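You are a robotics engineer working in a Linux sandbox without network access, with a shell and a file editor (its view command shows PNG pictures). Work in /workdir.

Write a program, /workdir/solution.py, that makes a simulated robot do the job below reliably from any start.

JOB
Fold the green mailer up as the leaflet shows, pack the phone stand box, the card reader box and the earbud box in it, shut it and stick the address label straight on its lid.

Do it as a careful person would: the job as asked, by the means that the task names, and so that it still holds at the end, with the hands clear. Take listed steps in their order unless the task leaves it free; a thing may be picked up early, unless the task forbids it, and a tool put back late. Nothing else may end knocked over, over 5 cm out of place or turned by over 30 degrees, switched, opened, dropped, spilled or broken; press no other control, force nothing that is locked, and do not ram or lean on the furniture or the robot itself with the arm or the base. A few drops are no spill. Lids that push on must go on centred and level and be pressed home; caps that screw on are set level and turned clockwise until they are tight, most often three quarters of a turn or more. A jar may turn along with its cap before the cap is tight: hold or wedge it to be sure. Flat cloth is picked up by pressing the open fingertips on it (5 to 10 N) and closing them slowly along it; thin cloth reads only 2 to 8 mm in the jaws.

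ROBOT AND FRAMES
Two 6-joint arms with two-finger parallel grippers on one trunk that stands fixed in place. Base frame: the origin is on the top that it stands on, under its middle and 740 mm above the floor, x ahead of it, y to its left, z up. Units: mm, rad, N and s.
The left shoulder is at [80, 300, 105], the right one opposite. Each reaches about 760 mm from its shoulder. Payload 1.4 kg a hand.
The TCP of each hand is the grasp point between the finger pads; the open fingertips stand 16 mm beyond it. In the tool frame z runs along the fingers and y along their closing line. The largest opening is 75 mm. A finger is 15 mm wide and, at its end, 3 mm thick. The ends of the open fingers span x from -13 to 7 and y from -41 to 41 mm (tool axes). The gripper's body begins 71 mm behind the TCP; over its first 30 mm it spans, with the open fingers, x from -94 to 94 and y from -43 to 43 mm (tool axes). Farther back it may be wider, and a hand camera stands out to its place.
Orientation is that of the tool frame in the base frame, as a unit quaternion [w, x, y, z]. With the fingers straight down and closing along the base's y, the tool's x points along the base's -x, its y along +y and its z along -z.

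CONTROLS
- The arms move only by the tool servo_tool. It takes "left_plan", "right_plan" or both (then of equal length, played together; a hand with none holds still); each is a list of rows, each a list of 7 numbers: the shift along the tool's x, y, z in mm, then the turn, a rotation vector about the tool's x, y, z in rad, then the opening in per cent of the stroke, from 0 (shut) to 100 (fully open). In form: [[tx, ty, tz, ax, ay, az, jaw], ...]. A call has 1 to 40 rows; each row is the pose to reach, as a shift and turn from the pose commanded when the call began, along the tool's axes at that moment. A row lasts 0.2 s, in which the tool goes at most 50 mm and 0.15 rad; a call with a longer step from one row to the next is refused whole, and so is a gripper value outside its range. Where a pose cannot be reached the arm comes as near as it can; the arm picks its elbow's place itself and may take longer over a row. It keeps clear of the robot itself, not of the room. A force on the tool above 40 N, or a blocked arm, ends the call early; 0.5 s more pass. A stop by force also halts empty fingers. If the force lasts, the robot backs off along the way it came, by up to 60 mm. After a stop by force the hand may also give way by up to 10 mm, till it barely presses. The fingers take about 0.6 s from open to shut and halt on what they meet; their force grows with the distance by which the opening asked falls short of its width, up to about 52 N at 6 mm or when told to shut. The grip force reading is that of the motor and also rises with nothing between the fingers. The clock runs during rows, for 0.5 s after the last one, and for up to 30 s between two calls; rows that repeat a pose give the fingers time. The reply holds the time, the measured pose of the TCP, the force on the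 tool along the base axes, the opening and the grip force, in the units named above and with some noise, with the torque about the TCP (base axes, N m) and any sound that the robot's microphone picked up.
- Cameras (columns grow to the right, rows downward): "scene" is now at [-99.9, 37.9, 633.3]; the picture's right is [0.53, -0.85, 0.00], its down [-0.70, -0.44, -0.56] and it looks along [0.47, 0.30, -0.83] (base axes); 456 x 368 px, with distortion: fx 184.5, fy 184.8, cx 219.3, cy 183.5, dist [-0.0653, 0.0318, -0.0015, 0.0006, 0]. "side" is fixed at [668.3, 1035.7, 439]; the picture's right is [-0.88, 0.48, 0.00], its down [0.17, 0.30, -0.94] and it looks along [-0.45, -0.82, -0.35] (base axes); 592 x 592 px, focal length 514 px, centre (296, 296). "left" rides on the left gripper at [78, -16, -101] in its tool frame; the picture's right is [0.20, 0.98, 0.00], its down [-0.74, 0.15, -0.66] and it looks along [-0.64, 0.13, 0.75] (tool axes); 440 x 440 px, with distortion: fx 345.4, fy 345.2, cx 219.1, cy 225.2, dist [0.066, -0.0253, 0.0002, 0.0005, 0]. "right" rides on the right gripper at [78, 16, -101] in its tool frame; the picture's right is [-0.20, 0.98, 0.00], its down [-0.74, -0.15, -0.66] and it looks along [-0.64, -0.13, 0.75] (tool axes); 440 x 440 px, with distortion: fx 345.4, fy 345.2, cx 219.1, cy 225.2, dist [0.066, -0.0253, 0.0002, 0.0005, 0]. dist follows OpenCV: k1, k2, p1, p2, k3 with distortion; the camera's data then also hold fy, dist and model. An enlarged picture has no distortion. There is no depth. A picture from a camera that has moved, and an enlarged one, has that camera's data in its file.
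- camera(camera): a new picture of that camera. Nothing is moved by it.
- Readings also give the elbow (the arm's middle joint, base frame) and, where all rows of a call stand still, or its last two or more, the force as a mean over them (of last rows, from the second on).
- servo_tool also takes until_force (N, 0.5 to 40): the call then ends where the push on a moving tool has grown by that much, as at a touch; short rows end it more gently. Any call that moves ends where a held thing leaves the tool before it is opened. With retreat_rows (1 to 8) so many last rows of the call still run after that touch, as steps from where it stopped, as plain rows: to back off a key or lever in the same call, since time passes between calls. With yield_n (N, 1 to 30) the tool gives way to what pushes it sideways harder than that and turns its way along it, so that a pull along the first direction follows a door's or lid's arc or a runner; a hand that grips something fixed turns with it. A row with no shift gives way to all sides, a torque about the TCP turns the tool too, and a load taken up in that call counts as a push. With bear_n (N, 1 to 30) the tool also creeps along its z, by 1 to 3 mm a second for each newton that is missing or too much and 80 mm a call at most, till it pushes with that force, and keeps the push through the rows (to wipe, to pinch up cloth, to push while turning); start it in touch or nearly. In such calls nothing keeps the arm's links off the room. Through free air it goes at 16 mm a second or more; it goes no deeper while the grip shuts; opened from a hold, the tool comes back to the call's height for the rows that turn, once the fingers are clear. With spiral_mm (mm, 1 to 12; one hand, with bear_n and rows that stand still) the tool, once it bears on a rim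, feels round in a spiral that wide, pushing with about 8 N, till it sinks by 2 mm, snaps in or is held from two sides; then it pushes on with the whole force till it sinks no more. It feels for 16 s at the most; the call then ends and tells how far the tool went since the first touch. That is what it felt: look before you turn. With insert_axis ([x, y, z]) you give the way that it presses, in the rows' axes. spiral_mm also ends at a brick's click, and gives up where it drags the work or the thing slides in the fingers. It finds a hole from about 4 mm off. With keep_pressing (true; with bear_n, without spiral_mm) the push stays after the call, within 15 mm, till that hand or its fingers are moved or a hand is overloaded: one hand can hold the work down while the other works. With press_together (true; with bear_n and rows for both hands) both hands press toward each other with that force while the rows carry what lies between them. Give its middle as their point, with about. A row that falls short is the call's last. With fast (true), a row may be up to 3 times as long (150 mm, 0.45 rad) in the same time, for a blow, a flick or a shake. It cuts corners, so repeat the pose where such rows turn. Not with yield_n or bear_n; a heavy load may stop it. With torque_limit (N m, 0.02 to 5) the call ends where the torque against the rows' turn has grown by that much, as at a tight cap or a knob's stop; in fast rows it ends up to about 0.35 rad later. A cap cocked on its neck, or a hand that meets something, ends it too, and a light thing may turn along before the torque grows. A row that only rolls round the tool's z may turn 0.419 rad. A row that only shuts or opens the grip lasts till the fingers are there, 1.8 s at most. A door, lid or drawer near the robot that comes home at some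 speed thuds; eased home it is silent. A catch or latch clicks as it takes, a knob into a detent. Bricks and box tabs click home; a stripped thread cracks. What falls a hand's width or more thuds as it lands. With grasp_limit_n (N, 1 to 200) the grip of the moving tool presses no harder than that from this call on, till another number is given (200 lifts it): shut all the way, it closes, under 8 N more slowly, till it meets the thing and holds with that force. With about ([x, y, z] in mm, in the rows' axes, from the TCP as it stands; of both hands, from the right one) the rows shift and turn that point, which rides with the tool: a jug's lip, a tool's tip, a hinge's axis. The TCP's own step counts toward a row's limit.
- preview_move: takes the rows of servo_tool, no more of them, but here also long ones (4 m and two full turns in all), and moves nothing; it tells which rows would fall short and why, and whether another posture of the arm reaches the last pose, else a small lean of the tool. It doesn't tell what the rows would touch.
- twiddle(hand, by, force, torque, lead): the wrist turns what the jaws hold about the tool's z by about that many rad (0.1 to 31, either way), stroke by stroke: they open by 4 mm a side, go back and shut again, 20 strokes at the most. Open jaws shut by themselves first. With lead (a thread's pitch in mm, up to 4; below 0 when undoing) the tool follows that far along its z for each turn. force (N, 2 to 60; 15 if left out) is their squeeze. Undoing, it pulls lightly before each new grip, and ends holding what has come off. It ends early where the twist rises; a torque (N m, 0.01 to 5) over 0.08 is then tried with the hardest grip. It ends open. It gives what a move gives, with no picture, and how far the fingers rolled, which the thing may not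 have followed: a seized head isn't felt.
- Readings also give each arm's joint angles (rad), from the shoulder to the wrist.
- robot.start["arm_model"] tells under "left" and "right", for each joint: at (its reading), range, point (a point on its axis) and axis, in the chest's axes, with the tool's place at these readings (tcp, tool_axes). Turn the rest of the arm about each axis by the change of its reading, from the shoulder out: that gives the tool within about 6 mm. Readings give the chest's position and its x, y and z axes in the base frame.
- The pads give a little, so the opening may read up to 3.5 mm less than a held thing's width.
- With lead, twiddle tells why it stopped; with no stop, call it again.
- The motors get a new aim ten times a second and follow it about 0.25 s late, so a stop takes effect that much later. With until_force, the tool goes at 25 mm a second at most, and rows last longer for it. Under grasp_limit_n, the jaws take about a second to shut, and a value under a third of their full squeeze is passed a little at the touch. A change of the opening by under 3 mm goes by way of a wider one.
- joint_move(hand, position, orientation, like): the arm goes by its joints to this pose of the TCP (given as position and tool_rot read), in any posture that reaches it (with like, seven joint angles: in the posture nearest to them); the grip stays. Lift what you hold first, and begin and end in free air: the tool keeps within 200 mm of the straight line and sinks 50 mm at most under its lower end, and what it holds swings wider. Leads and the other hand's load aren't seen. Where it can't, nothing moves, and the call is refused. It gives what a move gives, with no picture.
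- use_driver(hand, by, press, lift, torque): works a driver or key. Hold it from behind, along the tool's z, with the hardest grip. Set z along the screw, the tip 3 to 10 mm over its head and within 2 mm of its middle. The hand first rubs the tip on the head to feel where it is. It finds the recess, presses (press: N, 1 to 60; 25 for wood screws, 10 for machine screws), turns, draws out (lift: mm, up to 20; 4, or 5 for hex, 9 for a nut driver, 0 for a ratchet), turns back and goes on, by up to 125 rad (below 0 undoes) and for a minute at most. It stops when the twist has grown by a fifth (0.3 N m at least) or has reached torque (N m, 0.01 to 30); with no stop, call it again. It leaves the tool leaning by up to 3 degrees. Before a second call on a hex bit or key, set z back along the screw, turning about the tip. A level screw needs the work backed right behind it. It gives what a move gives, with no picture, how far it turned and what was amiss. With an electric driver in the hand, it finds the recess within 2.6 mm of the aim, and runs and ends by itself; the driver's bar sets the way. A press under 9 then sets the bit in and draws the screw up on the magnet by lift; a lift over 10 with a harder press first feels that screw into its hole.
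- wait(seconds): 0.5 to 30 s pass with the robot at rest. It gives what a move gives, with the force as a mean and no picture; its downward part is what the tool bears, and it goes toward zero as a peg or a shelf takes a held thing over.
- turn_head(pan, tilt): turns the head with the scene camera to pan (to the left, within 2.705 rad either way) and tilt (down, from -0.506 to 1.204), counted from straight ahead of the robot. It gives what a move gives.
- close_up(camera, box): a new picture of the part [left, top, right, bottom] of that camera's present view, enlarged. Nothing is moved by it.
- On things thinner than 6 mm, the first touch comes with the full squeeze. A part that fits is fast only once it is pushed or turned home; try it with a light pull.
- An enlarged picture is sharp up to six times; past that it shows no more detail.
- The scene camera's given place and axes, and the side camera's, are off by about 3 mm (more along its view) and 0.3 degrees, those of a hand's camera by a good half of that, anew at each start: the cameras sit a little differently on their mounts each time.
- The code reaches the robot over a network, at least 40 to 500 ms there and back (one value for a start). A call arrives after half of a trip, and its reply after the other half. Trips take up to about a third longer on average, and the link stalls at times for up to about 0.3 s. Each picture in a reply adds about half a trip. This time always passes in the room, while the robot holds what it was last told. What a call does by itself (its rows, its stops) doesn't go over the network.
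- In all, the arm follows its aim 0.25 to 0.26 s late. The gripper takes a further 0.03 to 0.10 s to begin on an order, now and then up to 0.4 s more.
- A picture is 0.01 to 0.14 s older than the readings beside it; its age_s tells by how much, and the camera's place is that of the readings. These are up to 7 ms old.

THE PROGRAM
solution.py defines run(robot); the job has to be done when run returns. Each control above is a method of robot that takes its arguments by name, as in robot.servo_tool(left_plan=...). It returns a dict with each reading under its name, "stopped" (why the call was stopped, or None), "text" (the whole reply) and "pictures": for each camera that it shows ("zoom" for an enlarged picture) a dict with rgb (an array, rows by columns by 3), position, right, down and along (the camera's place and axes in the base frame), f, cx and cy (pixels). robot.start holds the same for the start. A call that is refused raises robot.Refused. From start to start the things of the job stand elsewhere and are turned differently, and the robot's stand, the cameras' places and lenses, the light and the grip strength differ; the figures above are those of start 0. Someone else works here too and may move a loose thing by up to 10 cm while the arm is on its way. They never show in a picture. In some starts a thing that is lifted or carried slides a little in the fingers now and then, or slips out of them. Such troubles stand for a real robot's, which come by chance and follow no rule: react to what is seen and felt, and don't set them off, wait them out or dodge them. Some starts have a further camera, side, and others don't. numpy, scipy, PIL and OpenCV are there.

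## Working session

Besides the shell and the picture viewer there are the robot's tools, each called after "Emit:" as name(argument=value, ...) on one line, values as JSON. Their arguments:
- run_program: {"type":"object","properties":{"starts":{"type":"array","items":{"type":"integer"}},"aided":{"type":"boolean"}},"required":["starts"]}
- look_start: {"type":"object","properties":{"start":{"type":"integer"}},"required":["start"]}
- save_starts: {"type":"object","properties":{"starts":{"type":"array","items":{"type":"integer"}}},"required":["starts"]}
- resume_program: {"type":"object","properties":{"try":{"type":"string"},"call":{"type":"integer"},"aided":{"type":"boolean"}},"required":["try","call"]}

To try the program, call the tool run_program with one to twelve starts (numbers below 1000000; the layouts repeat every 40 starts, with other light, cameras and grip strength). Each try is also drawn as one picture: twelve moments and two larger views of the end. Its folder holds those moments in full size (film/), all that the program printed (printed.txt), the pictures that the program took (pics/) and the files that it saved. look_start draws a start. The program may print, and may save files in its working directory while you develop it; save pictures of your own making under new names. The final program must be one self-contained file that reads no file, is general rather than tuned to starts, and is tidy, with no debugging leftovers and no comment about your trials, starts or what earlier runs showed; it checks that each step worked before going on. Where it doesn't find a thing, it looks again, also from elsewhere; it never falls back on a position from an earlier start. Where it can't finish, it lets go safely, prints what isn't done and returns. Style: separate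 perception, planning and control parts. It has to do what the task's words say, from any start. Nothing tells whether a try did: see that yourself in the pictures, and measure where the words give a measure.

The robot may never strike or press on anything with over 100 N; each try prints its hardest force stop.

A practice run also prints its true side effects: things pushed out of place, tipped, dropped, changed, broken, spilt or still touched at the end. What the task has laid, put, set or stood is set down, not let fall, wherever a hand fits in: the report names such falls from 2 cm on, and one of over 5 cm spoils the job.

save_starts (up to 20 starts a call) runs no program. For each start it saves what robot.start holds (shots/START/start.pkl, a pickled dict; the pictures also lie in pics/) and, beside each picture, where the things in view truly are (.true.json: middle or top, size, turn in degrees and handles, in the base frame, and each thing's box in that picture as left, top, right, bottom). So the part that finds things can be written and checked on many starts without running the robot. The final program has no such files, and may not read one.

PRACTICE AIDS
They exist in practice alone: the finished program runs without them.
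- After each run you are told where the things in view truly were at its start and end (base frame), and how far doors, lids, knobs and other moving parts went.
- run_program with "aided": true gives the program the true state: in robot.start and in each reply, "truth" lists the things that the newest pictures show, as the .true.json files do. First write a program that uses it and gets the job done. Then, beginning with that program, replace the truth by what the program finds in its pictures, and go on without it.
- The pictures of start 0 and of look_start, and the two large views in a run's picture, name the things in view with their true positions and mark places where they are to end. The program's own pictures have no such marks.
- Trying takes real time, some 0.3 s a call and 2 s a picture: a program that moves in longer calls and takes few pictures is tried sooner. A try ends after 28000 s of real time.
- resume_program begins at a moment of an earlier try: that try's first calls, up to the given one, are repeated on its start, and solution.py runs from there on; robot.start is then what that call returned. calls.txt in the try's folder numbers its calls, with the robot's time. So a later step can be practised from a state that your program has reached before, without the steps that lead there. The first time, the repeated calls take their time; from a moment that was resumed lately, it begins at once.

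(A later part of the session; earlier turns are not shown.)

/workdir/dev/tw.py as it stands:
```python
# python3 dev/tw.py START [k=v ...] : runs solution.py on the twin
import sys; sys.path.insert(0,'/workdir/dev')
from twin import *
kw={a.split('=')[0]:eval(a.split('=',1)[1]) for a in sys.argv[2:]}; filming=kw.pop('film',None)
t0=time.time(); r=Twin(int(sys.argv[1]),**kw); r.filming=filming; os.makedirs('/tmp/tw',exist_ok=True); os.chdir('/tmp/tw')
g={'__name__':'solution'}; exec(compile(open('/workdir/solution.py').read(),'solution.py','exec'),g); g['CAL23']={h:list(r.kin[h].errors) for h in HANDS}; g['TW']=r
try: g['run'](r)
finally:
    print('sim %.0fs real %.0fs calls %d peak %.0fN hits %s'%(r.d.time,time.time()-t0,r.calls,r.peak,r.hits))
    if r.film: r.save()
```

```bash
cd /workdir; cat dev/p0_geom.py; cat dev/tws.sh; cat dev/b.sh
```

```text
import copy
import re

import cv2
import numpy as np
from scipy.spatial.transform import Rotation

HANDS = ("left", "right")
EX, EY, EZ = np.eye(3)


# ----------------------------------------------------------------------------
# Geometry
# ----------------------------------------------------------------------------

def unit(v):
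    v = np.asarray(v, float)
    return v / np.linalg.norm(v, axis=-1, keepdims=True)


def dot(a, b):
    return (a * b).sum(-1)


def rot(vector):
    """Rotation matrix of a rotation vector."""
    return cv2.Rodrigues(np.asarray(vector, float))[0]


def rotvec(R):
    return Rotation.from_matrix(R).as_rotvec()


def pose(R=np.eye(3), p=(0, 0, 0)):
    T = np.eye(4)
    T[:3, :3], T[:3, 3] = R, p
    return T


def inv(T):
    return pose(T[:3, :3].T, -T[:3, :3].T @ T[:3, 3])


def apply(T, points):
    return np.asarray(points, float) @ T[:3, :3].T + T[:3, 3]


def shift(v):
    return pose(p=v)


def turn_about(point, vector):
    """The motion that turns by a rotation vector about a point."""
    R = rot(vector)
    return pose(R, np.asarray(point, float) - R @ np.asarray(point, float))


def flat_pose(x, y, yaw, z=0.0):
    return pose(rot(EZ * yaw), (x, y, z))


def yaw_of(T):
    return float(np.arctan2(T[1, 0], T[0, 0]))


def wrap(angle, period=2 * np.pi):
    return (angle + period / 2) % period - period / 2


def blend(A, B, t):
    return pose(A[:3, :3] @ rot(rotvec(A[:3, :3].T @ B[:3, :3]) * t), A[:3, 3] * (1 - t) + B[:3, 3] * t)


def gap(A, B):
    """Distance and angle between two poses."""
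    return np.linalg.norm(A[:3, 3] - B[:3, 3]), np.linalg.norm(rotvec(A[:3, :3].T @ B[:3, :3]))


def axes(z, x=None, y=None):
    """Tool axes with the fingers along z and the tool's x or y as near as can be to the one given."""
    z = unit(z)
    if y is not None:
        x = unit(np.cross(y, z))
    y = unit(np.cross(z, x))
    return np.column_stack([np.cross(y, z), y, z])


def inside(polygon, xy):
    """Which of the points lie in the polygon."""
    a, b = polygon[:, None], np.roll(polygon, -1, 0)[:, None]
    x, y = xy[None, :, 0], xy[None, :, 1]
    spans = (a[..., 1] > y) != (b[..., 1] > y)
    rise = np.where(spans, b[..., 1] - a[..., 1], 1.0)
    return (spans & (x < a[..., 0] + (y - a[..., 1]) * (b[..., 0] - a[..., 0]) / rise)).sum(0) % 2 == 1


# ----------------------------------------------------------------------------
# The mailer's die cut. Its frame: x towards the front wall, z up, origin under
# the floor's middle. Names end in + or - for the side of y they lie on.
# ----------------------------------------------------------------------------

CARD = 3.0
HALF_X, HALF_Y = 61.5, 103.0


class Panel:
    """A flat piece of the blank; the outline's closing edge is its crease."""

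    def __init__(self, parent, pivot, axis, outline, creases=()):
        self.parent, self.axis = parent, np.array(axis, float)
        self.pivot = np.array([*pivot, CARD / 2])
        self.outline = np.array(outline, float)
        self.cuts = [(self.outline[i], self.outline[i + 1]) for i in range(len(outline) - 1) if i not in creases]


def die_cut():
    def both(half):
        return half + [(x, -y) for x, y in half[::-1]]

    def across(half):
        return half + [(-x, y) for x, y in half[::-1]]

    notch = [(126.5, 10), (122, 8.9), (118.5, 6), (116.5, 0), (118.5, -6), (122, -8.9), (126.5, -10)]
    corner = [(-285.5 - 22 * np.sin(a), 66 + 22 * np.cos(a)) for a in np.linspace(0, np.pi / 2, 5)]
    panels = {
        "floor": Panel(None, (0, 0), EZ, both([(-HALF_X, HALF_Y), (HALF_X, HALF_Y)]), creases=(0, 1, 2)),
        "front": Panel("floor", (HALF_X, 0), -EY, [(HALF_X, 100), (126.5, 100)] + notch + [(126.5, -100), (HALF_X, -100)], (0, 9)),
        "back": Panel("floor", (-HALF_X, 0), EY, both([(-HALF_X, 100), (-128, 100)]), creases=(0, 1, 2)),
        "lid": Panel("back", (-128, 0), EY, both([(-128, 92.5), (-248.5, 92.5)]), creases=(0, 1, 2)),
        "tuck": Panel("lid", (-248.5, 0), EY, both([(-248.5, 88)] + corner)),
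    }
    sides = {
        "front ear": ("front", 100, [(65.7, 100), (65.7, 155), (69, 158.5), (108, 158.5), (123, 133), (124, 100)], ()),
        "back ear": ("back", 100, [(-66, 100), (-66, 155), (-69.5, 158.5), (-110, 158.5), (-123.5, 134), (-125, 100)], ()),
        "outer": ("floor", HALF_Y, across([(63, HALF_Y), (63, 168)]), (1,)),
        "top": ("outer", 168, across([(60, 168), (60, 174.5)]), (0, 1, 2)),
        "inner": ("top", 174.5, across([(59.5, 174.5), (56.5, 240), (44, 240), (43, 243), (23, 243), (22, 240)]), (2, 3, 4, 6, 7, 8)),
        "wing": ("lid", 92.5, [(-131.5, 92.5), (-134, 104), (-143, 120), (-159, 136), (-181, 149), (-222.5, 149), (-241, 92.5)], ()),
    }
    for side, tag in ((1, "+"), (-1, "-")):
        for name, (parent, crease, outline, creases) in sides.items():
            parent += tag if parent in sides else ""
            panels[name + tag] = Panel(parent, (0, side * crease), side * EX, [(x, side * y) for x, y in outline], creases)
    for x in (-32.5, 32.5):
        for y in (-97.5, 97.5):
            slot = np.array([(x - 13, y - 2.25), (x + 13, y - 2.25), (x + 13, y + 2.25), (x - 13, y + 2.25)])
            panels["floor"].cuts += [(slot[i], slot[i - 1]) for i in range(4)]
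            SLOTS.append(slot)
    return panels


SLOTS = []
PANELS = die_cut()


def panel_poses(place, angles):
    """Each panel's pose, for the floor's pose and the creases' angles in degrees."""
    poses = {}
    for name, panel in PANELS.items():
        poses[name] = place if panel.parent is None else poses[panel.parent]
        if angles.get(name):
            poses[name] = poses[name] @ turn_about(panel.pivot, panel.axis * np.radians(angles[name]))
    return poses
# sh dev/tws.sh FROM angles x,y,yawdeg [more]
cd /workdir; export MALLOC_TRIM_THRESHOLD_=1000000000 MALLOC_MMAP_THRESHOLD_=1000000000; sh dev/b.sh; rm -f /tmp/tw/*; F="$1"; A="$2"; P="$3"; shift 3
FROM="$F" timeout 560 python3 dev/tw.py 18 "angles=$A" "place=(lambda x,y,a:flat_pose(x,y,np.radians(a)))($P)" errors=False "$@"
cd /workdir; cat dev/p0_geom.py dev/p1_see.py dev/p2_arm.py dev/p7_eyes.py dev/p4_plan.py dev/p5_moves.py dev/p3_ctl.py dev/p6_work.py dev/p8_job.py dev/dbg.py dev/x.py dev/e.py > solution.py; python3 -m py_compile solution.py
```

```bash
cd /workdir; cat dev/p8_job.py dev/e.py; cat dev/p6_work.py
```

```text
# ----------------------------------------------------------------------------
# The job, step by step
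# ----------------------------------------------------------------------------

class Job(Hands):

    def __init__(self, robot):
        arms = Arms(robot)
        super().__init__(arms, Eyes(arms))
        self.loose = ["label", *ITEMS]

    def attempt(self, step, *args, tries=5):
        """Runs a step; after trouble it frees the hands, looks again and starts the step anew."""
        self.room.caution = 0
        for self.failures in range(tries):
            try:
                return step(*args)
            except Trouble as trouble:
                print(f"{step.__name__}: {trouble}")
                self.come_free()
                self.room.caution += 7 * ("would meet" in str(trouble))
                if self.failures == tries - 1:
                    raise
                self.look_round()

    def look(self, *hands):
        """Looks at the mailer from the head and from some hands."""
        for hand in hands:
            self.eyes.track(self.eyes.hand_view(hand))
        self.eyes.track(self.eyes.head_view(apply(self.eyes.place, (-50, 0, 40)), 230))
        self.refresh()

    def look_round(self):
        self.look()
        view = self.eyes.whole_view()
        self.eyes.ground.add(view)
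        for name in self.loose:
            self.eyes.find_box(view, name)
        self.refresh()

    def survey(self):
        """Finds the things, and learns how each arm errs by looking at the blank from several postures."""
        eyes, view = self.eyes, self.eyes.scene_view(self.eyes.head)
        if not eyes.find_blank(view):
            raise Trouble("the mailer was not found")
        for name in ("label", *ITEMS):
            eyes.find_box(view, name)
        self.refresh()
        aims = apply(self.room.place, [(x, y, 0) for x in (-90, 0, 80) for y in (-130, 0, 130)])
        for hand in sorted(HANDS, key=lambda h: np.linalg.norm(self.arms[h].tip - aims[4])):
            arm, used = self.arms[hand], []
            self.make_way(other(hand), [np.array([[*aims[4][:2], z, 200] for z in (100, 300)])])
            for _ in range(8):
                q = lookouts(self.room, {}, hand, arm.mount, aims, (260, 380), self.rng, [self.balls(other(hand))])
                fresh = np.min([np.minimum(np.linalg.norm(q - each, axis=1), 1.3) for each in used], 0) if used else 0
                self.travel([(hand, q[np.argmax(fresh - 0.3 * np.linalg.norm(q - arm.true_q, axis=1))], FULL)])
                if eyes.fit(eyes.hand_view(hand), "mailer", (12, 7, 4, 2.5, 2), rough=len(used) < 3):
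                    used.append(arm.true_q)
                self.refresh()
                if len(used) == 5:
                    break
            else:
                raise Trouble(f"the {hand} arm could not be calibrated")
        for point in ((200, -500), (-350, -300), (-350, 300), (200, 500), self.room.place[:2, 3]):
            view = eyes.turn_head(point)
            eyes.ground.add(view)
            for name in ("label", *ITEMS):
                if name not in eyes.belief:
                    eyes.find_box(view, name)
        self.room.table, self.room.fixtures = eyes.ground.outline(), eyes.ground.fixtures()
        self.refresh()

    def park(self, name, places):
        """Moves a box out of the way of the blank at some places, if it is in it."""
        box = self.room.things[name]
        if distance_to_blank(box.corners[:, :2], places).min() < 70:
            plan = plan_transfer(self.room, self.angles, name, parking(self.room, self.eyes.ground, name, places))
            if plan:
                T = self.transfer(plan, name)
                self.eyes.belief.put(name, [*T[:2, 3], yaw_of(T)], [4, 4, 0.08])
                found = self.eyes.find_box(self.eyes.hand_view(plan.hand), name) or self.eyes.find_box(self.eyes.whole_view(), name)
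                self.refresh()
                if not found:
                    raise Trouble(f"the {name} was lost on the way")

    def planned(self, plan):
        if plan is None:
            raise Trouble("no way to do it was found")
        return plan

    def arranged(self, places, planner, *args):
        """A plan for a move. Where it cannot be done as the mailer lies, that is first moved to one of some places."""
        places = sorted(places, key=lambda place: np.dot(gap(self.room.place, place), (1, 150)))
        plan = planner(self.room, self.angles, *args)
        while plan is None and places:
            place = places.pop(0)
            if self.room.card_clearance(place, self.angles) > 5 and planner(self.room.at(place), self.angles, *args):
                self.move_mailer(place, 10)
                plan = planner(self.room, self.angles, *args)
        return self.planned(plan)

    def lift(self, name, wanted):
        """Pinches a flap up till it rests at an angle."""
        plan = self.arranged(FLAT_PLACES * (name != "front"), plan_pinch, name)
        self.pinch(plan, name, wanted)
        self.look(plan.hand)
        if self.angles[name] + self.angles.get("top" + name[-1], 0) < wanted - 6:
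            raise Trouble(f"the {name} flap did not stay up")

    def move_mailer(self, goal, tolerance=30):
        for _ in range(5):
            distance, turn = gap(self.room.place, goal)
            if distance + 150 * turn < tolerance:
                return
            plan = self.planned(plan_slide(self.room, self.angles, goal))
            self.slide(plan)
            self.look(plan.hand)
        raise Trouble("the mailer did not follow")

    def stand_front(self):
        plan = self.arranged(FLAT_PLACES, plan_bend_front)
        self.bend_front(plan, 15)
        self.look(plan.hand)

    def lift_back(self):
        plan = self.arranged(FLAT_PLACES, plan_crease_back)
        self.crease_back(plan, 14)
        self.look(plan.hand)

    def stand_back(self):
        plan = self.arranged(BACK_PLACES, plan_fold_back)
        self.fold(plan, 15, "back", 90)
        self.look(plan.hand)

    def turn_ear(self, name):
        plan = self.arranged(EAR_PLACES, plan_ear, name)
        self.fold(plan, 10, name, 75)
        self.look(plan.hand)

    def curl(self, tag):
        plan = self.arranged(EAR_PLACES, plan_curl, tag)
        self.fold(plan, 3, "outer" + tag, 45)
        self.look(plan.hand)

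    def lock_side(self, tag):
        plan = self.arranged(SIDE_PLACES[tag], plan_roll, tag)
        self.roll(plan, tag)
        self.look(plan.hand)

    def turn_wing(self, name):
        plan = self.arranged(WING_PLACES[name[-1]], plan_wing, name)
        self.fold(plan, 18, name, 95)
        self.look(plan.hand)

    def pack(self, name):
        """Puts a box in the middle of the mailer, on what lies there."""
        plan = self.arranged(PACK_PLACES, plan_pack, name)
        T = self.transfer(plan, name)
        if not (self.eyes.sees_top(self.eyes.hand_view(plan.hand), name, T) or self.eyes.sees_top(self.eyes.head_view(T[:3, 3], 120), name, T)):
            raise Trouble(f"the {name} is not seen in the mailer")
        self.loose.remove(name)
        self.eyes.belief.forget(name)
        self.room.filled += ITEMS[name].size[2]
        self.refresh()

    def crease_lid(self):
        plan = self.arranged(LID_PLACES, plan_bend_tuck)
        self.bend_tuck(plan)
        self.look(plan.hand)

    def shut_lid(self):
        plan = self.planned(plan_tuck_in(self.room, self.angles))
        self.tuck_in(plan, 15)
        self.look(plan.hand)

    def stick_label(self):
        plan = self.planned(plan_label(self.room, self.angles, flat_pose(*self.eyes.belief["label"])))
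        if not self.take_label(plan):
            raise Trouble("the label did not come off")
        self.lay_label(plan)
def main(robot):
    c=X.get(robot,1); W=FLAT_PLACES[0]
    c.do('survey',c.survey)
    for n in ITEMS:
        if n in c.room.things: c.do('park '+n[:4],c.park,n,[blend(c.room.place,W,t) for t in (0,.5,1)]+[EAR_PLACES[0],SIDE_PLACES['+'][0],SIDE_PLACES['-'][0]])
    c.do('pf',c.lift,'front',45,tries=4)
    c.do('slide',c.move_mailer,W,15)
    for t in '-+': c.do('pi'+t,c.lift,'inner'+t,20,tries=3)
    c.do('bend',c.stand_front)
    c.do('crease',c.lift_back)
    c.do('back',c.stand_back)
    for n in ('front ear-','back ear-','front ear+','back ear+'): c.do(n,c.turn_ear,n)
    for t in '-+': c.do('curl'+t,c.curl,t)
    for t in '-+':
        c.do('roll'+t,c.lock_side,t,tries=2)
    for t in '+-': c.do('wing'+t,c.turn_wing,'wing'+t)
    for n in ITEMS:
        if n in c.room.things: c.do(n,c.pack,n)
    c.do('tb',c.crease_lid,tries=1)
    c.do('ti',c.shut_lid,tries=1)
    c.do('label',c.stick_label,tries=1)


# ----------------------------------------------------------------------------
# Control, part 2: carrying out plans
# ----------------------------------------------------------------------------

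SQUEEZE = 13


class Hands:
    """Takes the hands through free air and along the stations of a plan."""

    def __init__(self, arms, eyes):
        self.arms, self.eyes = arms, eyes
        self.room = Room({hand: arms[hand].kin for hand in HANDS}, np.eye(4), {})
        self.angles = {}
        self.rng = np.random.default_rng(0)
        self.holder = self.carrier = self.holding = None
        self.failures = 0  # of the step at hand

    def refresh(self):
        self.room.place, self.room.things, self.angles = self.eyes.place, self.eyes.solids(), self.eyes.angles

    def expect(self, *args, **more):
        self.eyes.expect(*args, **more)
        self.refresh()

    def glance(self, hand):
        """Lines a hand up with the mailer by its own camera."""
        was = self.room.place
        self.eyes.track(self.eyes.hand_view(hand))
        self.refresh()
        distance, turn = gap(was, self.room.place)
        if distance + 150 * turn > 25:
            raise Trouble("the mailer has moved")

    def balls(self, hand):
        arm = self.arms[hand]
        return coarse(arm_balls(arm.kin, arm.true_q, arm.opening))

    def check(self, why):
        if why:
            raise Trouble(why)

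    def way(self, hand, start, goal, openings, solids, balls, load=None):
        """Rows that lead through free air from some true joint angles to others, or None."""
        kin = self.arms[hand].kin
        way = route(kin, start, goal, openings, solids, balls, self.rng, self.room.caution, load)
        return way and [(stop - kin.departure(stop - kin.errors[:6]), np.zeros(6), jaw if load is None else 0) for stop, jaw in way]

    def travel(self, *orders):
        """Takes the first of some orders for which the ways are free; each is a list of hand, true joint angles and opening."""
        solids = self.room.solids(self.angles)
        for legs in orders:
            now, ways = {hand: (self.arms[hand].true_q, self.arms[hand].opening) for hand in HANDS}, []
            for hand, q, opening in legs:
                balls = coarse(arm_balls(self.arms[other(hand)].kin, *now[other(hand)]))
                ways.append({hand: self.way(hand, now[hand][0], q, (now[hand][1], opening), solids, [balls])})
                now[hand] = q, opening
                if not ways[-1][hand]:
                    break
            else:
                for way in ways:
                    self.check(self.arms.play(way, grasp_limit_n=200))
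                return
        raise Trouble("there is no free way for the hands")

    def leg(self, hand, station):
        return hand, self.arms[hand].kin.solve(self.room.place @ station.pose)[0], station.opening

    def legs_aside(self, hand, balls):
        """The leg that takes a hand clear of some balls, if it is not."""
        arm = self.arms[hand]
        if ball_clearance(arm_balls(arm.kin, arm.true_q[None], arm.opening), balls)[0] > 25:
            return []
        q = np.column_stack([*grid(np.linspace(-1.6, 0.6, 12), (-0.2, 0.1, 0.4), (0.9, 1.3), (0.6, 1.1), [np.pi / 2], [0.0])])
        centres = arm_balls(arm.kin, q, arm.opening)
        free = np.minimum(clearance(centres, self.room.solids(self.angles)) + 15, robot_clearance(arm.kin, centres, [*balls, self.balls(other(hand))]))
        return [(hand, q[np.argmin(np.abs(q - arm.true_q) @ [3, 1, 1, 1, 1, 1] - free)], arm.jaw)]

    def make_way(self, hand, balls):
        self.travel(self.legs_aside(hand, balls))

    def passage(self, leg):
        """The balls that an arm passes through on the straight way to a leg's end, with room to spare."""
        arm = self.arms[leg[0]]
        return coarse(arm_balls(arm.kin, np.linspace(arm.true_q, leg[1], 6), arm.opening)) + [0, 0, 0, 15]

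    def prepare(self, plan):
        """Brings the hands to the start of a plan, the holder pressing."""
        work, idle = self.leg(plan.hand, plan.stations[0]), other(plan.hand)
        if plan.holder:
            hold = self.leg(idle, plan.holder[-1])
            self.travel(self.legs_aside(plan.hand, [self.passage(hold)]) + [hold, work], self.legs_aside(idle, [self.passage(work)]) + [work, hold])
            self.glance(idle)
            self.hold(idle, plan.holder)
        else:
            moving = [card_balls(s.place, s.angles) for s in plan.stations if s.place is not None]
            self.travel(self.legs_aside(idle, [self.passage(work), self.room.sweep(plan.hand, plan.stations), *moving]) + [work])

    def goal(self, station, force=NO_FORCE, opening=None):
        return Goal(self.room.place_at(station) @ station.pose, station.opening if opening is None else opening, force, station.spot)

    def hold(self, hand, stations, force=PRESS):
        """Presses the mailer down."""
        self.press(hand, self.room.place @ stations[-2].pose, force)
        self.holder, self.holding = hand, force

    def let_go(self):
        hand, self.holder = self.holder, None
        if hand:
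            self.arms.move({hand: [Goal(force=-EZ * self.holding / 3), Goal(shift(14 * EZ) @ self.arms[hand].aim)]})

    def come_free(self):
        """After trouble: lets go of the mailer where it is and draws the hands back along their fingers."""
        self.let_go()
        hand, self.carrier = self.carrier, None
        if hand:
            self.arms.move({hand: [Goal(opening=45)]}, hold=3, grasp_limit_n=200)
        for hand in HANDS:
            arm = self.arms[hand]
            if arm.tip[2] < 75:
                self.arms.move({hand: [Goal(shift(-60 * arm.aim[:3, 2]) @ arm.aim)]}, step=12)

    def step(self, hand, goals, **options):
        """Moves the working hand; the holding hand leans against its push."""
        paths = {hand: goals}
        if self.holder:
            paths[self.holder] = [Goal(force=-EZ * self.holding - 0.5 * goal.force * [1, 1, 0]) for goal in goals]
        self.check(self.arms.move(paths, **options))

    def follow(self, hand, stations, effort=0.0):
        """Goes along stations, pushing as hard as it takes where they say so. Returns that force and what it lacks, mm."""
        arm, lag = self.arms[hand], 0.0
        for station in stations:
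< truncated lines 339-346 >
...              self.trace(hand, station, effort, 0)
                continue
            push, effort = self.room.place[:3, :3] @ station.push, max(effort, 3.0 * bool(station.grip and station.push[2] > 0.2))
            for _ in range(4 if station is stations[-1] else 2):
                goal = self.goal(station, effort * push)
                self.step(hand, [goal], step=10)
                lag = (apply(goal.pose, station.spot) - apply(arm.pose, station.spot)) @ push
                self.trace(hand, station, effort, lag)
                if abs(lag) > 1:
                    effort = np.clip(effort + 0.9 * lag / max(push @ arm.softness(station.spot) @ push, 0.8), 0, 18)
                if abs(lag) < (1.5 if station is stations[-1] else 6):
                    break
        return effort, lag

    def trace(self, hand, station, effort, lag):
        pass

    def press(self, hand, T, force, spot=(1, 0, TIP)):
        """Sets the tool down at about a pose and presses there. Gives the pose at the height that it was found."""
        self.step(hand, [Goal(shift(4 * EZ) @ T), Goal(shift(-5 * EZ) @ T)], step=4, hold=1)
        height = (apply(self.arms[hand].pose, spot) - apply(T, spot))[2]
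        self.trace(hand, Station(T[None], 0, {}, spot=spot, tag="feel"), force, height)
        T = shift(height * EZ) @ T
        self.step(hand, [Goal(T, force=-force * t * EZ, spot=spot) for t in (0.6, 1)])
        return T

    def transfer(self, plan, name):
        """Carries a box from where the hand's camera finds it. Gives the pose in which it was set down."""
        hand, arm, was = plan.hand, self.arms[plan.hand], self.room.things[name]
        above, take, lifted, over, near, put, off = plan.stations
        place = self.room.place
        self.prepare(plan)
        found = self.eyes.find_box(self.eyes.hand_view(hand), name)
        self.refresh()
        box = self.room.things[name]
        distance, turn = gap(was.pose, box.pose)
        if not found or distance + 60 * turn > 30:
            raise Trouble(f"the {name} is not where it was")
        source = box.pose @ inv(was.pose) @ place
        held, solids = inv(source @ take.pose), self.room.solids(self.angles)
        del solids[name]
        ends = arm.kin.solve(np.array([source @ lifted.pose, place @ over.pose]))[0]
        way = self.way(hand, *ends, [box.size[1]] * 2, solids, [self.balls(other(hand))], apply(held, box.corners))
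        if not way:
            raise Trouble(f"there is no free way for the {name}")
        self.step(hand, [Goal(shift(22 * EZ) @ source @ take.pose)])
        self.arms.settle([hand], tolerance=2)
        self.step(hand, [Goal(source @ take.pose)], step=12)
        self.step(hand, [Goal(opening=0)], hold=2, grasp_limit_n=35)
        if abs(arm.opening - box.size[1]) > 5:
            self.step(hand, [Goal(opening=take.opening), Goal(source @ above.pose)], grasp_limit_n=200)
            raise Trouble(f"the {name} was missed")
        self.step(hand, [Goal(source @ lifted.pose)])
        if self.arms.play({hand: way}) and abs(arm.opening - box.size[1]) > 5:
            raise Trouble(f"the {name} slipped from the hand")
        self.arms.move({hand: [Goal(place @ over.pose), Goal(place @ near.pose)]}, step=20)
        self.arms.settle([hand])
        self.arms.move({hand: [Goal(place @ put.pose)]}, step=10)
        self.step(hand, [Goal(opening=put.opening)], hold=1, grasp_limit_n=200)
        self.step(hand, [Goal(place @ off.pose)], step=15)
        return place @ put.pose @ held @ box.pose

    def take_wall(self, plan):
        """Grips the front wall, which stands it upright."""
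        hand, (above, astride, grip) = plan.hand, plan.stations[:3]
        self.prepare(Plan(0, hand, plan.stations))
        self.glance(hand)
        self.follow(hand, [astride])
        self.carrier = hand
        self.step(hand, [self.goal(grip, opening=8), self.goal(grip, opening=0)], step=2, hold=3, grasp_limit_n=200)
        self.trace(hand, grip, 0, 0)
        if not 0.8 < self.arms[hand].opening < 8:
            raise Trouble("the front wall was not gripped")

    def free_wall(self, plan, grip, off, above):
        self.step(plan.hand, [self.goal(grip, opening=8), self.goal(off)], step=2)
        self.step(plan.hand, [self.goal(above)])
        self.carrier = None

    def carry(self, hand, stations):
        self.step(hand, [self.goal(s, opening=0) for s in stations], step=14, turn=0.06, holding=True)
        self.trace(hand, stations[-1], 0, 0)

    def slide(self, plan):
        """Moves the mailer by its front wall."""
        self.take_wall(plan)
        self.carry(plan.hand, plan.stations[3:-2])
        self.arms.settle([plan.hand], tolerance=2)
        self.free_wall(plan, *plan.stations[-3:])
        self.expect(place=plan.stations[-1].place, slip=4)

    def bend_front(self, plan, seconds):
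        """Folds the front wall far over in the fingers and holds it so, that it may stay upright."""
        self.take_wall(plan)
        over, hand = plan.stations[3:-2], plan.hand
        self.carry(hand, over[:-1])
        self.arms.settle([hand], tries=2)
        self.arms.wait(seconds)
        self.trace(hand, over[-2], 0, 0)
        self.carry(hand, over[-2::-1] + over[-1:])
        self.free_wall(plan, *plan.stations[-3:])
        self.expect({"front": 90, "front ear+": -18, "front ear-": -18}, 8, slip=4)

    def crease_back(self, plan, seconds):
        """Lifts the floor by the front wall while the other hand pins the back wall to the table."""
        hand, place = plan.hand, self.room.place
        self.take_wall(plan)
        self.room.place, self.angles = place, plan.stations[2].angles
        self.travel([self.leg(other(hand), plan.holder[-1])])
        self.hold(other(hand), plan.holder)
        up, down = ([s for s in plan.stations if s.tag == tag] for tag in ("up", "down"))
        self.carry(hand, up)
        self.arms.wait(seconds)
        self.trace(hand, up[-1], 0, 0)
        self.carry(hand, down[:1])
        self.let_go()
        self.room.place, self.angles = down[0].place, down[0].angles
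        self.make_way(other(hand), [self.room.sweep(hand, down), *[card_balls(s.place, s.angles) for s in down]])
        self.room.place = place
        self.carry(hand, down[1:])
        self.free_wall(plan, *plan.stations[-3:])
        self.expect({"back": down[0].angles["back"]}, 10, slip=6)

    def pinch(self, plan, name, wanted):
        """Pinches a flap up, again and again till it should rest at the angle wanted."""
        hand, arm = plan.hand, self.arms[plan.hand]
        self.prepare(plan)
        _, near, _, down, *lift = plan.stations
        self.follow(hand, [near])
        first, length = -1 if lift[-1].pose[2, 1] > 0 else 1, FLAPS[name][0]
        axis, most = self.room.place[:3, :3] @ PANELS[name].axis, np.degrees(gap(down.pose, lift[-1].pose)[1])
        nudge = (0, 3, 5, -2)[self.failures % 4] * outward(name)
        T, corners = self.room.place @ shift(nudge) @ down.pose, tip_corners(down.opening, first)
        inner = corners[apply(T, corners)[:, 2] < apply(T, corners)[:, 2].min() + 1].mean(0)
        middle = inner * [1, 0, 1]
        seated = self.press(hand, turn_about(apply(T, inner), -axis * CARD / down.opening) @ T, PRESS, middle)
        seated = turn_about(apply(seated, middle), axis * (rotvec(arm.pose[:3, :3] @ seated[:3, :3].T) @ axis)) @ seated
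        rest, held = self.angles.get(name, 0) + self.angles.get("top" + name[-1], 0), True
        pivot = by_crease = apply(seated, inner)

        def rolled(angle, width, opening=None, share=1.0, press=PRESS):
            """The hand rolled about the inner fingertip, which bears that share more of the push than the outer one."""
            spot = inner + first * (width - down.opening) / 2 * EY
            T = turn_about(pivot, axis * np.radians(angle)) @ seated
            return Goal(shift(pivot - apply(T, spot)) @ T, opening, -press * EZ, middle + (spot - middle) * share)

        def holds(goals, squeeze, **options):
            why = self.arms.move({hand: goals}, turn=0.1, grasp_limit_n=squeeze, **options)
            if why: print("   ", why[:90])
            self.trace(hand, down, 0, np.degrees(rotvec(arm.pose[:3, :3] @ seated[:3, :3].T) @ axis))
            return not why and arm.opening > (42 if rest < 10 else 8)

        for _ in range(4):
            reach, flat, roll = length * np.cos(np.radians(rest)), rest < 10, 3
            held = holds([rolled(3 * t, reach + 3, 0, t) for t in [0, 0, 0, *np.linspace(0, 1, 28 if flat else 6)]], 7)
            if held and flat:
                held = holds([rolled(a, arm.opening, share=t) for a, t in ((1.5, 0.5), (0, 0), (-1, -0.3))], 7, hold=3)
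                pivot = pivot * EZ + apply(arm.pose, inner + first * (arm.opening + 2 - down.opening) / 2 * EY) * [1, 1, 0]
                held = held and holds([rolled(a, arm.opening + 2, share=t) for a, t in ((-1, -0.3), (-1, -0.3), (0, 0.3), (1, 1))], SQUEEZE)
            if held:
                roll = most
                held = holds([rolled(a, arm.opening + 2) for a in np.linspace(4, most, 13)], SQUEEZE if flat else 11, hold=6)
            if held:
                rest = max(rest, rest_after(most - 10 + np.degrees(np.arccos(min((arm.opening + 5.5) / length, 1)))))
            self.arms.move({hand: [rolled(roll, FULL, FULL, press=PRESS / 2), rolled(3, FULL, press=0)]}, step=6, turn=0.1, grasp_limit_n=200)
            if not held or rest >= wanted:
                break
            pivot = by_crease - 2 * self.room.place[:3, :3] @ outward(name)
            self.step(hand, [Goal(shift(5 * EZ) @ arm.aim), Goal(shift(5 * EZ) @ rolled(3, FULL).pose), rolled(0, FULL, share=0, press=0)])
        self.step(hand, [Goal(shift(-65 * arm.aim[:3, 2]) @ arm.aim)], step=12)
        self.expect({name: rest}, 8 if held else 30, slip=4)

    def fold(self, plan, seconds, name, rest):
        """Pushes a panel along a plan, holds it there for a while, and eases it back to where it rests."""
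        self.prepare(plan)
        effort, lag = self.follow(plan.hand, plan.stations[1:])
        if seconds:
            self.arms.wait(seconds)
        self.trace(plan.hand, plan.stations[-1], effort, lag)
        pushes = [s for s in plan.stations if s.push is not None][::-1]
        last = next((s for s in pushes if s.angles[name] < rest - 5), pushes[-1])
        back = pushes[1:pushes.index(last) + 1]
        R = self.room.place[:3, :3]
        goals = [self.goal(s, R @ s.push * effort * 0.7 * max(0, s.angles[name] - rest) / (pushes[0].angles[name] - rest)) for s in back]
        self.step(plan.hand, goals + [Goal(shift(-8 * R @ last.push) @ self.room.place @ last.pose)], step=14)
        self.let_go()
        self.expect({name: rest}, 8, slip=4)

    def bend_tuck(self, plan):
        """Creases the tuck flap and the lid, bearing down along the lid so that the box stays put."""
        hand, (above, astride, grip, *led, loose, off) = plan.hand, plan.stations
        self.prepare(plan)
        self.glance(hand)
        self.follow(hand, [astride])
        self.carrier = hand
        self.step(hand, [self.goal(grip, opening=8), self.goal(grip, opening=0)], hold=3, grasp_limit_n=200)
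        if not 0.8 < self.arms[hand].opening < 8:
            raise Trouble("the tuck flap was not gripped")
        for station in led:
            along = self.room.place[:3, :3] @ panel_poses(np.eye(4), station.angles)["lid"][:3, 0]
            self.step(hand, [self.goal(station, along * {"bend": 8, "swing": 4, "back": 0}[station.tag], 0)], step=12, turn=0.09)
            self.trace(hand, station, 0, 0)
        self.step(hand, [self.goal(loose)], hold=1)
        self.step(hand, [self.goal(off)])
        self.carrier = None
        self.expect({name: off.angles[name] for name in ("lid", "tuck")}, 8, slip=6)

    def tuck_in(self, plan, seconds):
        """Shuts the lid with the tuck flap inside the front wall, and holds it shut for a while."""
        hand, (near, *led, shut, off) = plan.hand, plan.stations
        self.prepare(plan)
        self.follow(hand, [near])
        for station in led:
            self.step(hand, [self.goal(station)], step=8, turn=0.08)
            self.trace(hand, station, 0, 0)
        self.step(hand, [self.goal(shut), self.goal(shut, -10 * EZ)], step=6, hold=2)
        self.arms.wait(seconds)
        self.trace(hand, shut, 0, 0)
        self.step(hand, [self.goal(shut), self.goal(off)], step=8)
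        self.expect({"lid": 90, "tuck": 90, "wing+": 92, "wing-": 92}, 5, slip=6)

    def take_label(self, plan):
        """Peels the label off the feeder. Tells whether it came."""
        hand, arm = plan.hand, self.arms[plan.hand]
        above, under, take, peeling, peeled = plan.stations[:5]
        self.prepare(Plan(0, hand, plan.stations))
        self.arms.settle([hand])
        self.step(hand, [self.goal(under)], step=10)
        self.arms.settle([hand])
        self.step(hand, [self.goal(take, opening=16), self.goal(take)], step=3, hold=3, grasp_limit_n=200)
        self.trace(hand, take, 0, 0)
        self.step(hand, [self.goal(peeling)], step=3, hold=2)
        self.trace(hand, peeling, 0, 0)
        if apply(arm.aim, (0, 0, TIP))[2] - arm.tip[2] > 10:
            self.step(hand, [self.goal(take), self.goal(under), self.goal(above)], step=5)
            return False
        self.step(hand, [self.goal(peeled)], step=8)
        return True

    def lay_label(self, plan):
        """Lays the label on the lid, and draws the finger from under it while the other hand holds it down."""
        hand, (over, *laying, loose, drawn, off) = plan.hand, plan.stations[5:]
        self.make_way(other(hand), [self.room.sweep(hand, [over, *laying]), self.passage(self.leg(hand, over))])
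        self.travel([self.leg(hand, over)])
        self.step(hand, [self.goal(laying[0])])
        self.arms.settle([hand])
        self.trace(hand, over, 0, 0)
        for station in laying[1:]:
            self.step(hand, [self.goal(station)], step=5)
            self.trace(hand, station, 0, 0)
        self.travel([self.leg(other(hand), plan.holder[-1])])
        self.hold(other(hand), plan.holder, 10)
        for station in (loose, drawn, off):
            self.step(hand, [self.goal(station)], step=5)
            self.trace(hand, station, 0, 0)
        self.let_go()

    def roll(self, plan, tag):
        """Rolls an inner wall over and squeezes it against the outer one till its tabs are home."""
        hand, (*rolling, squeeze, loose, off) = plan.hand, plan.stations
        self.prepare(plan)
        self.follow(hand, rolling)
        self.step(hand, [self.goal(squeeze), Goal(opening=0)], step=4, hold=3, grasp_limit_n=200)
        self.trace(hand, squeeze, 0, 0)
        self.step(hand, [self.goal(loose)], hold=1)
        self.trace(hand, loose, 0, 0)
        self.step(hand, [self.goal(off)])
        self.let_go()
        self.expect(side_at(self.angles, tag, 90, 180), 8, slip=4)
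```

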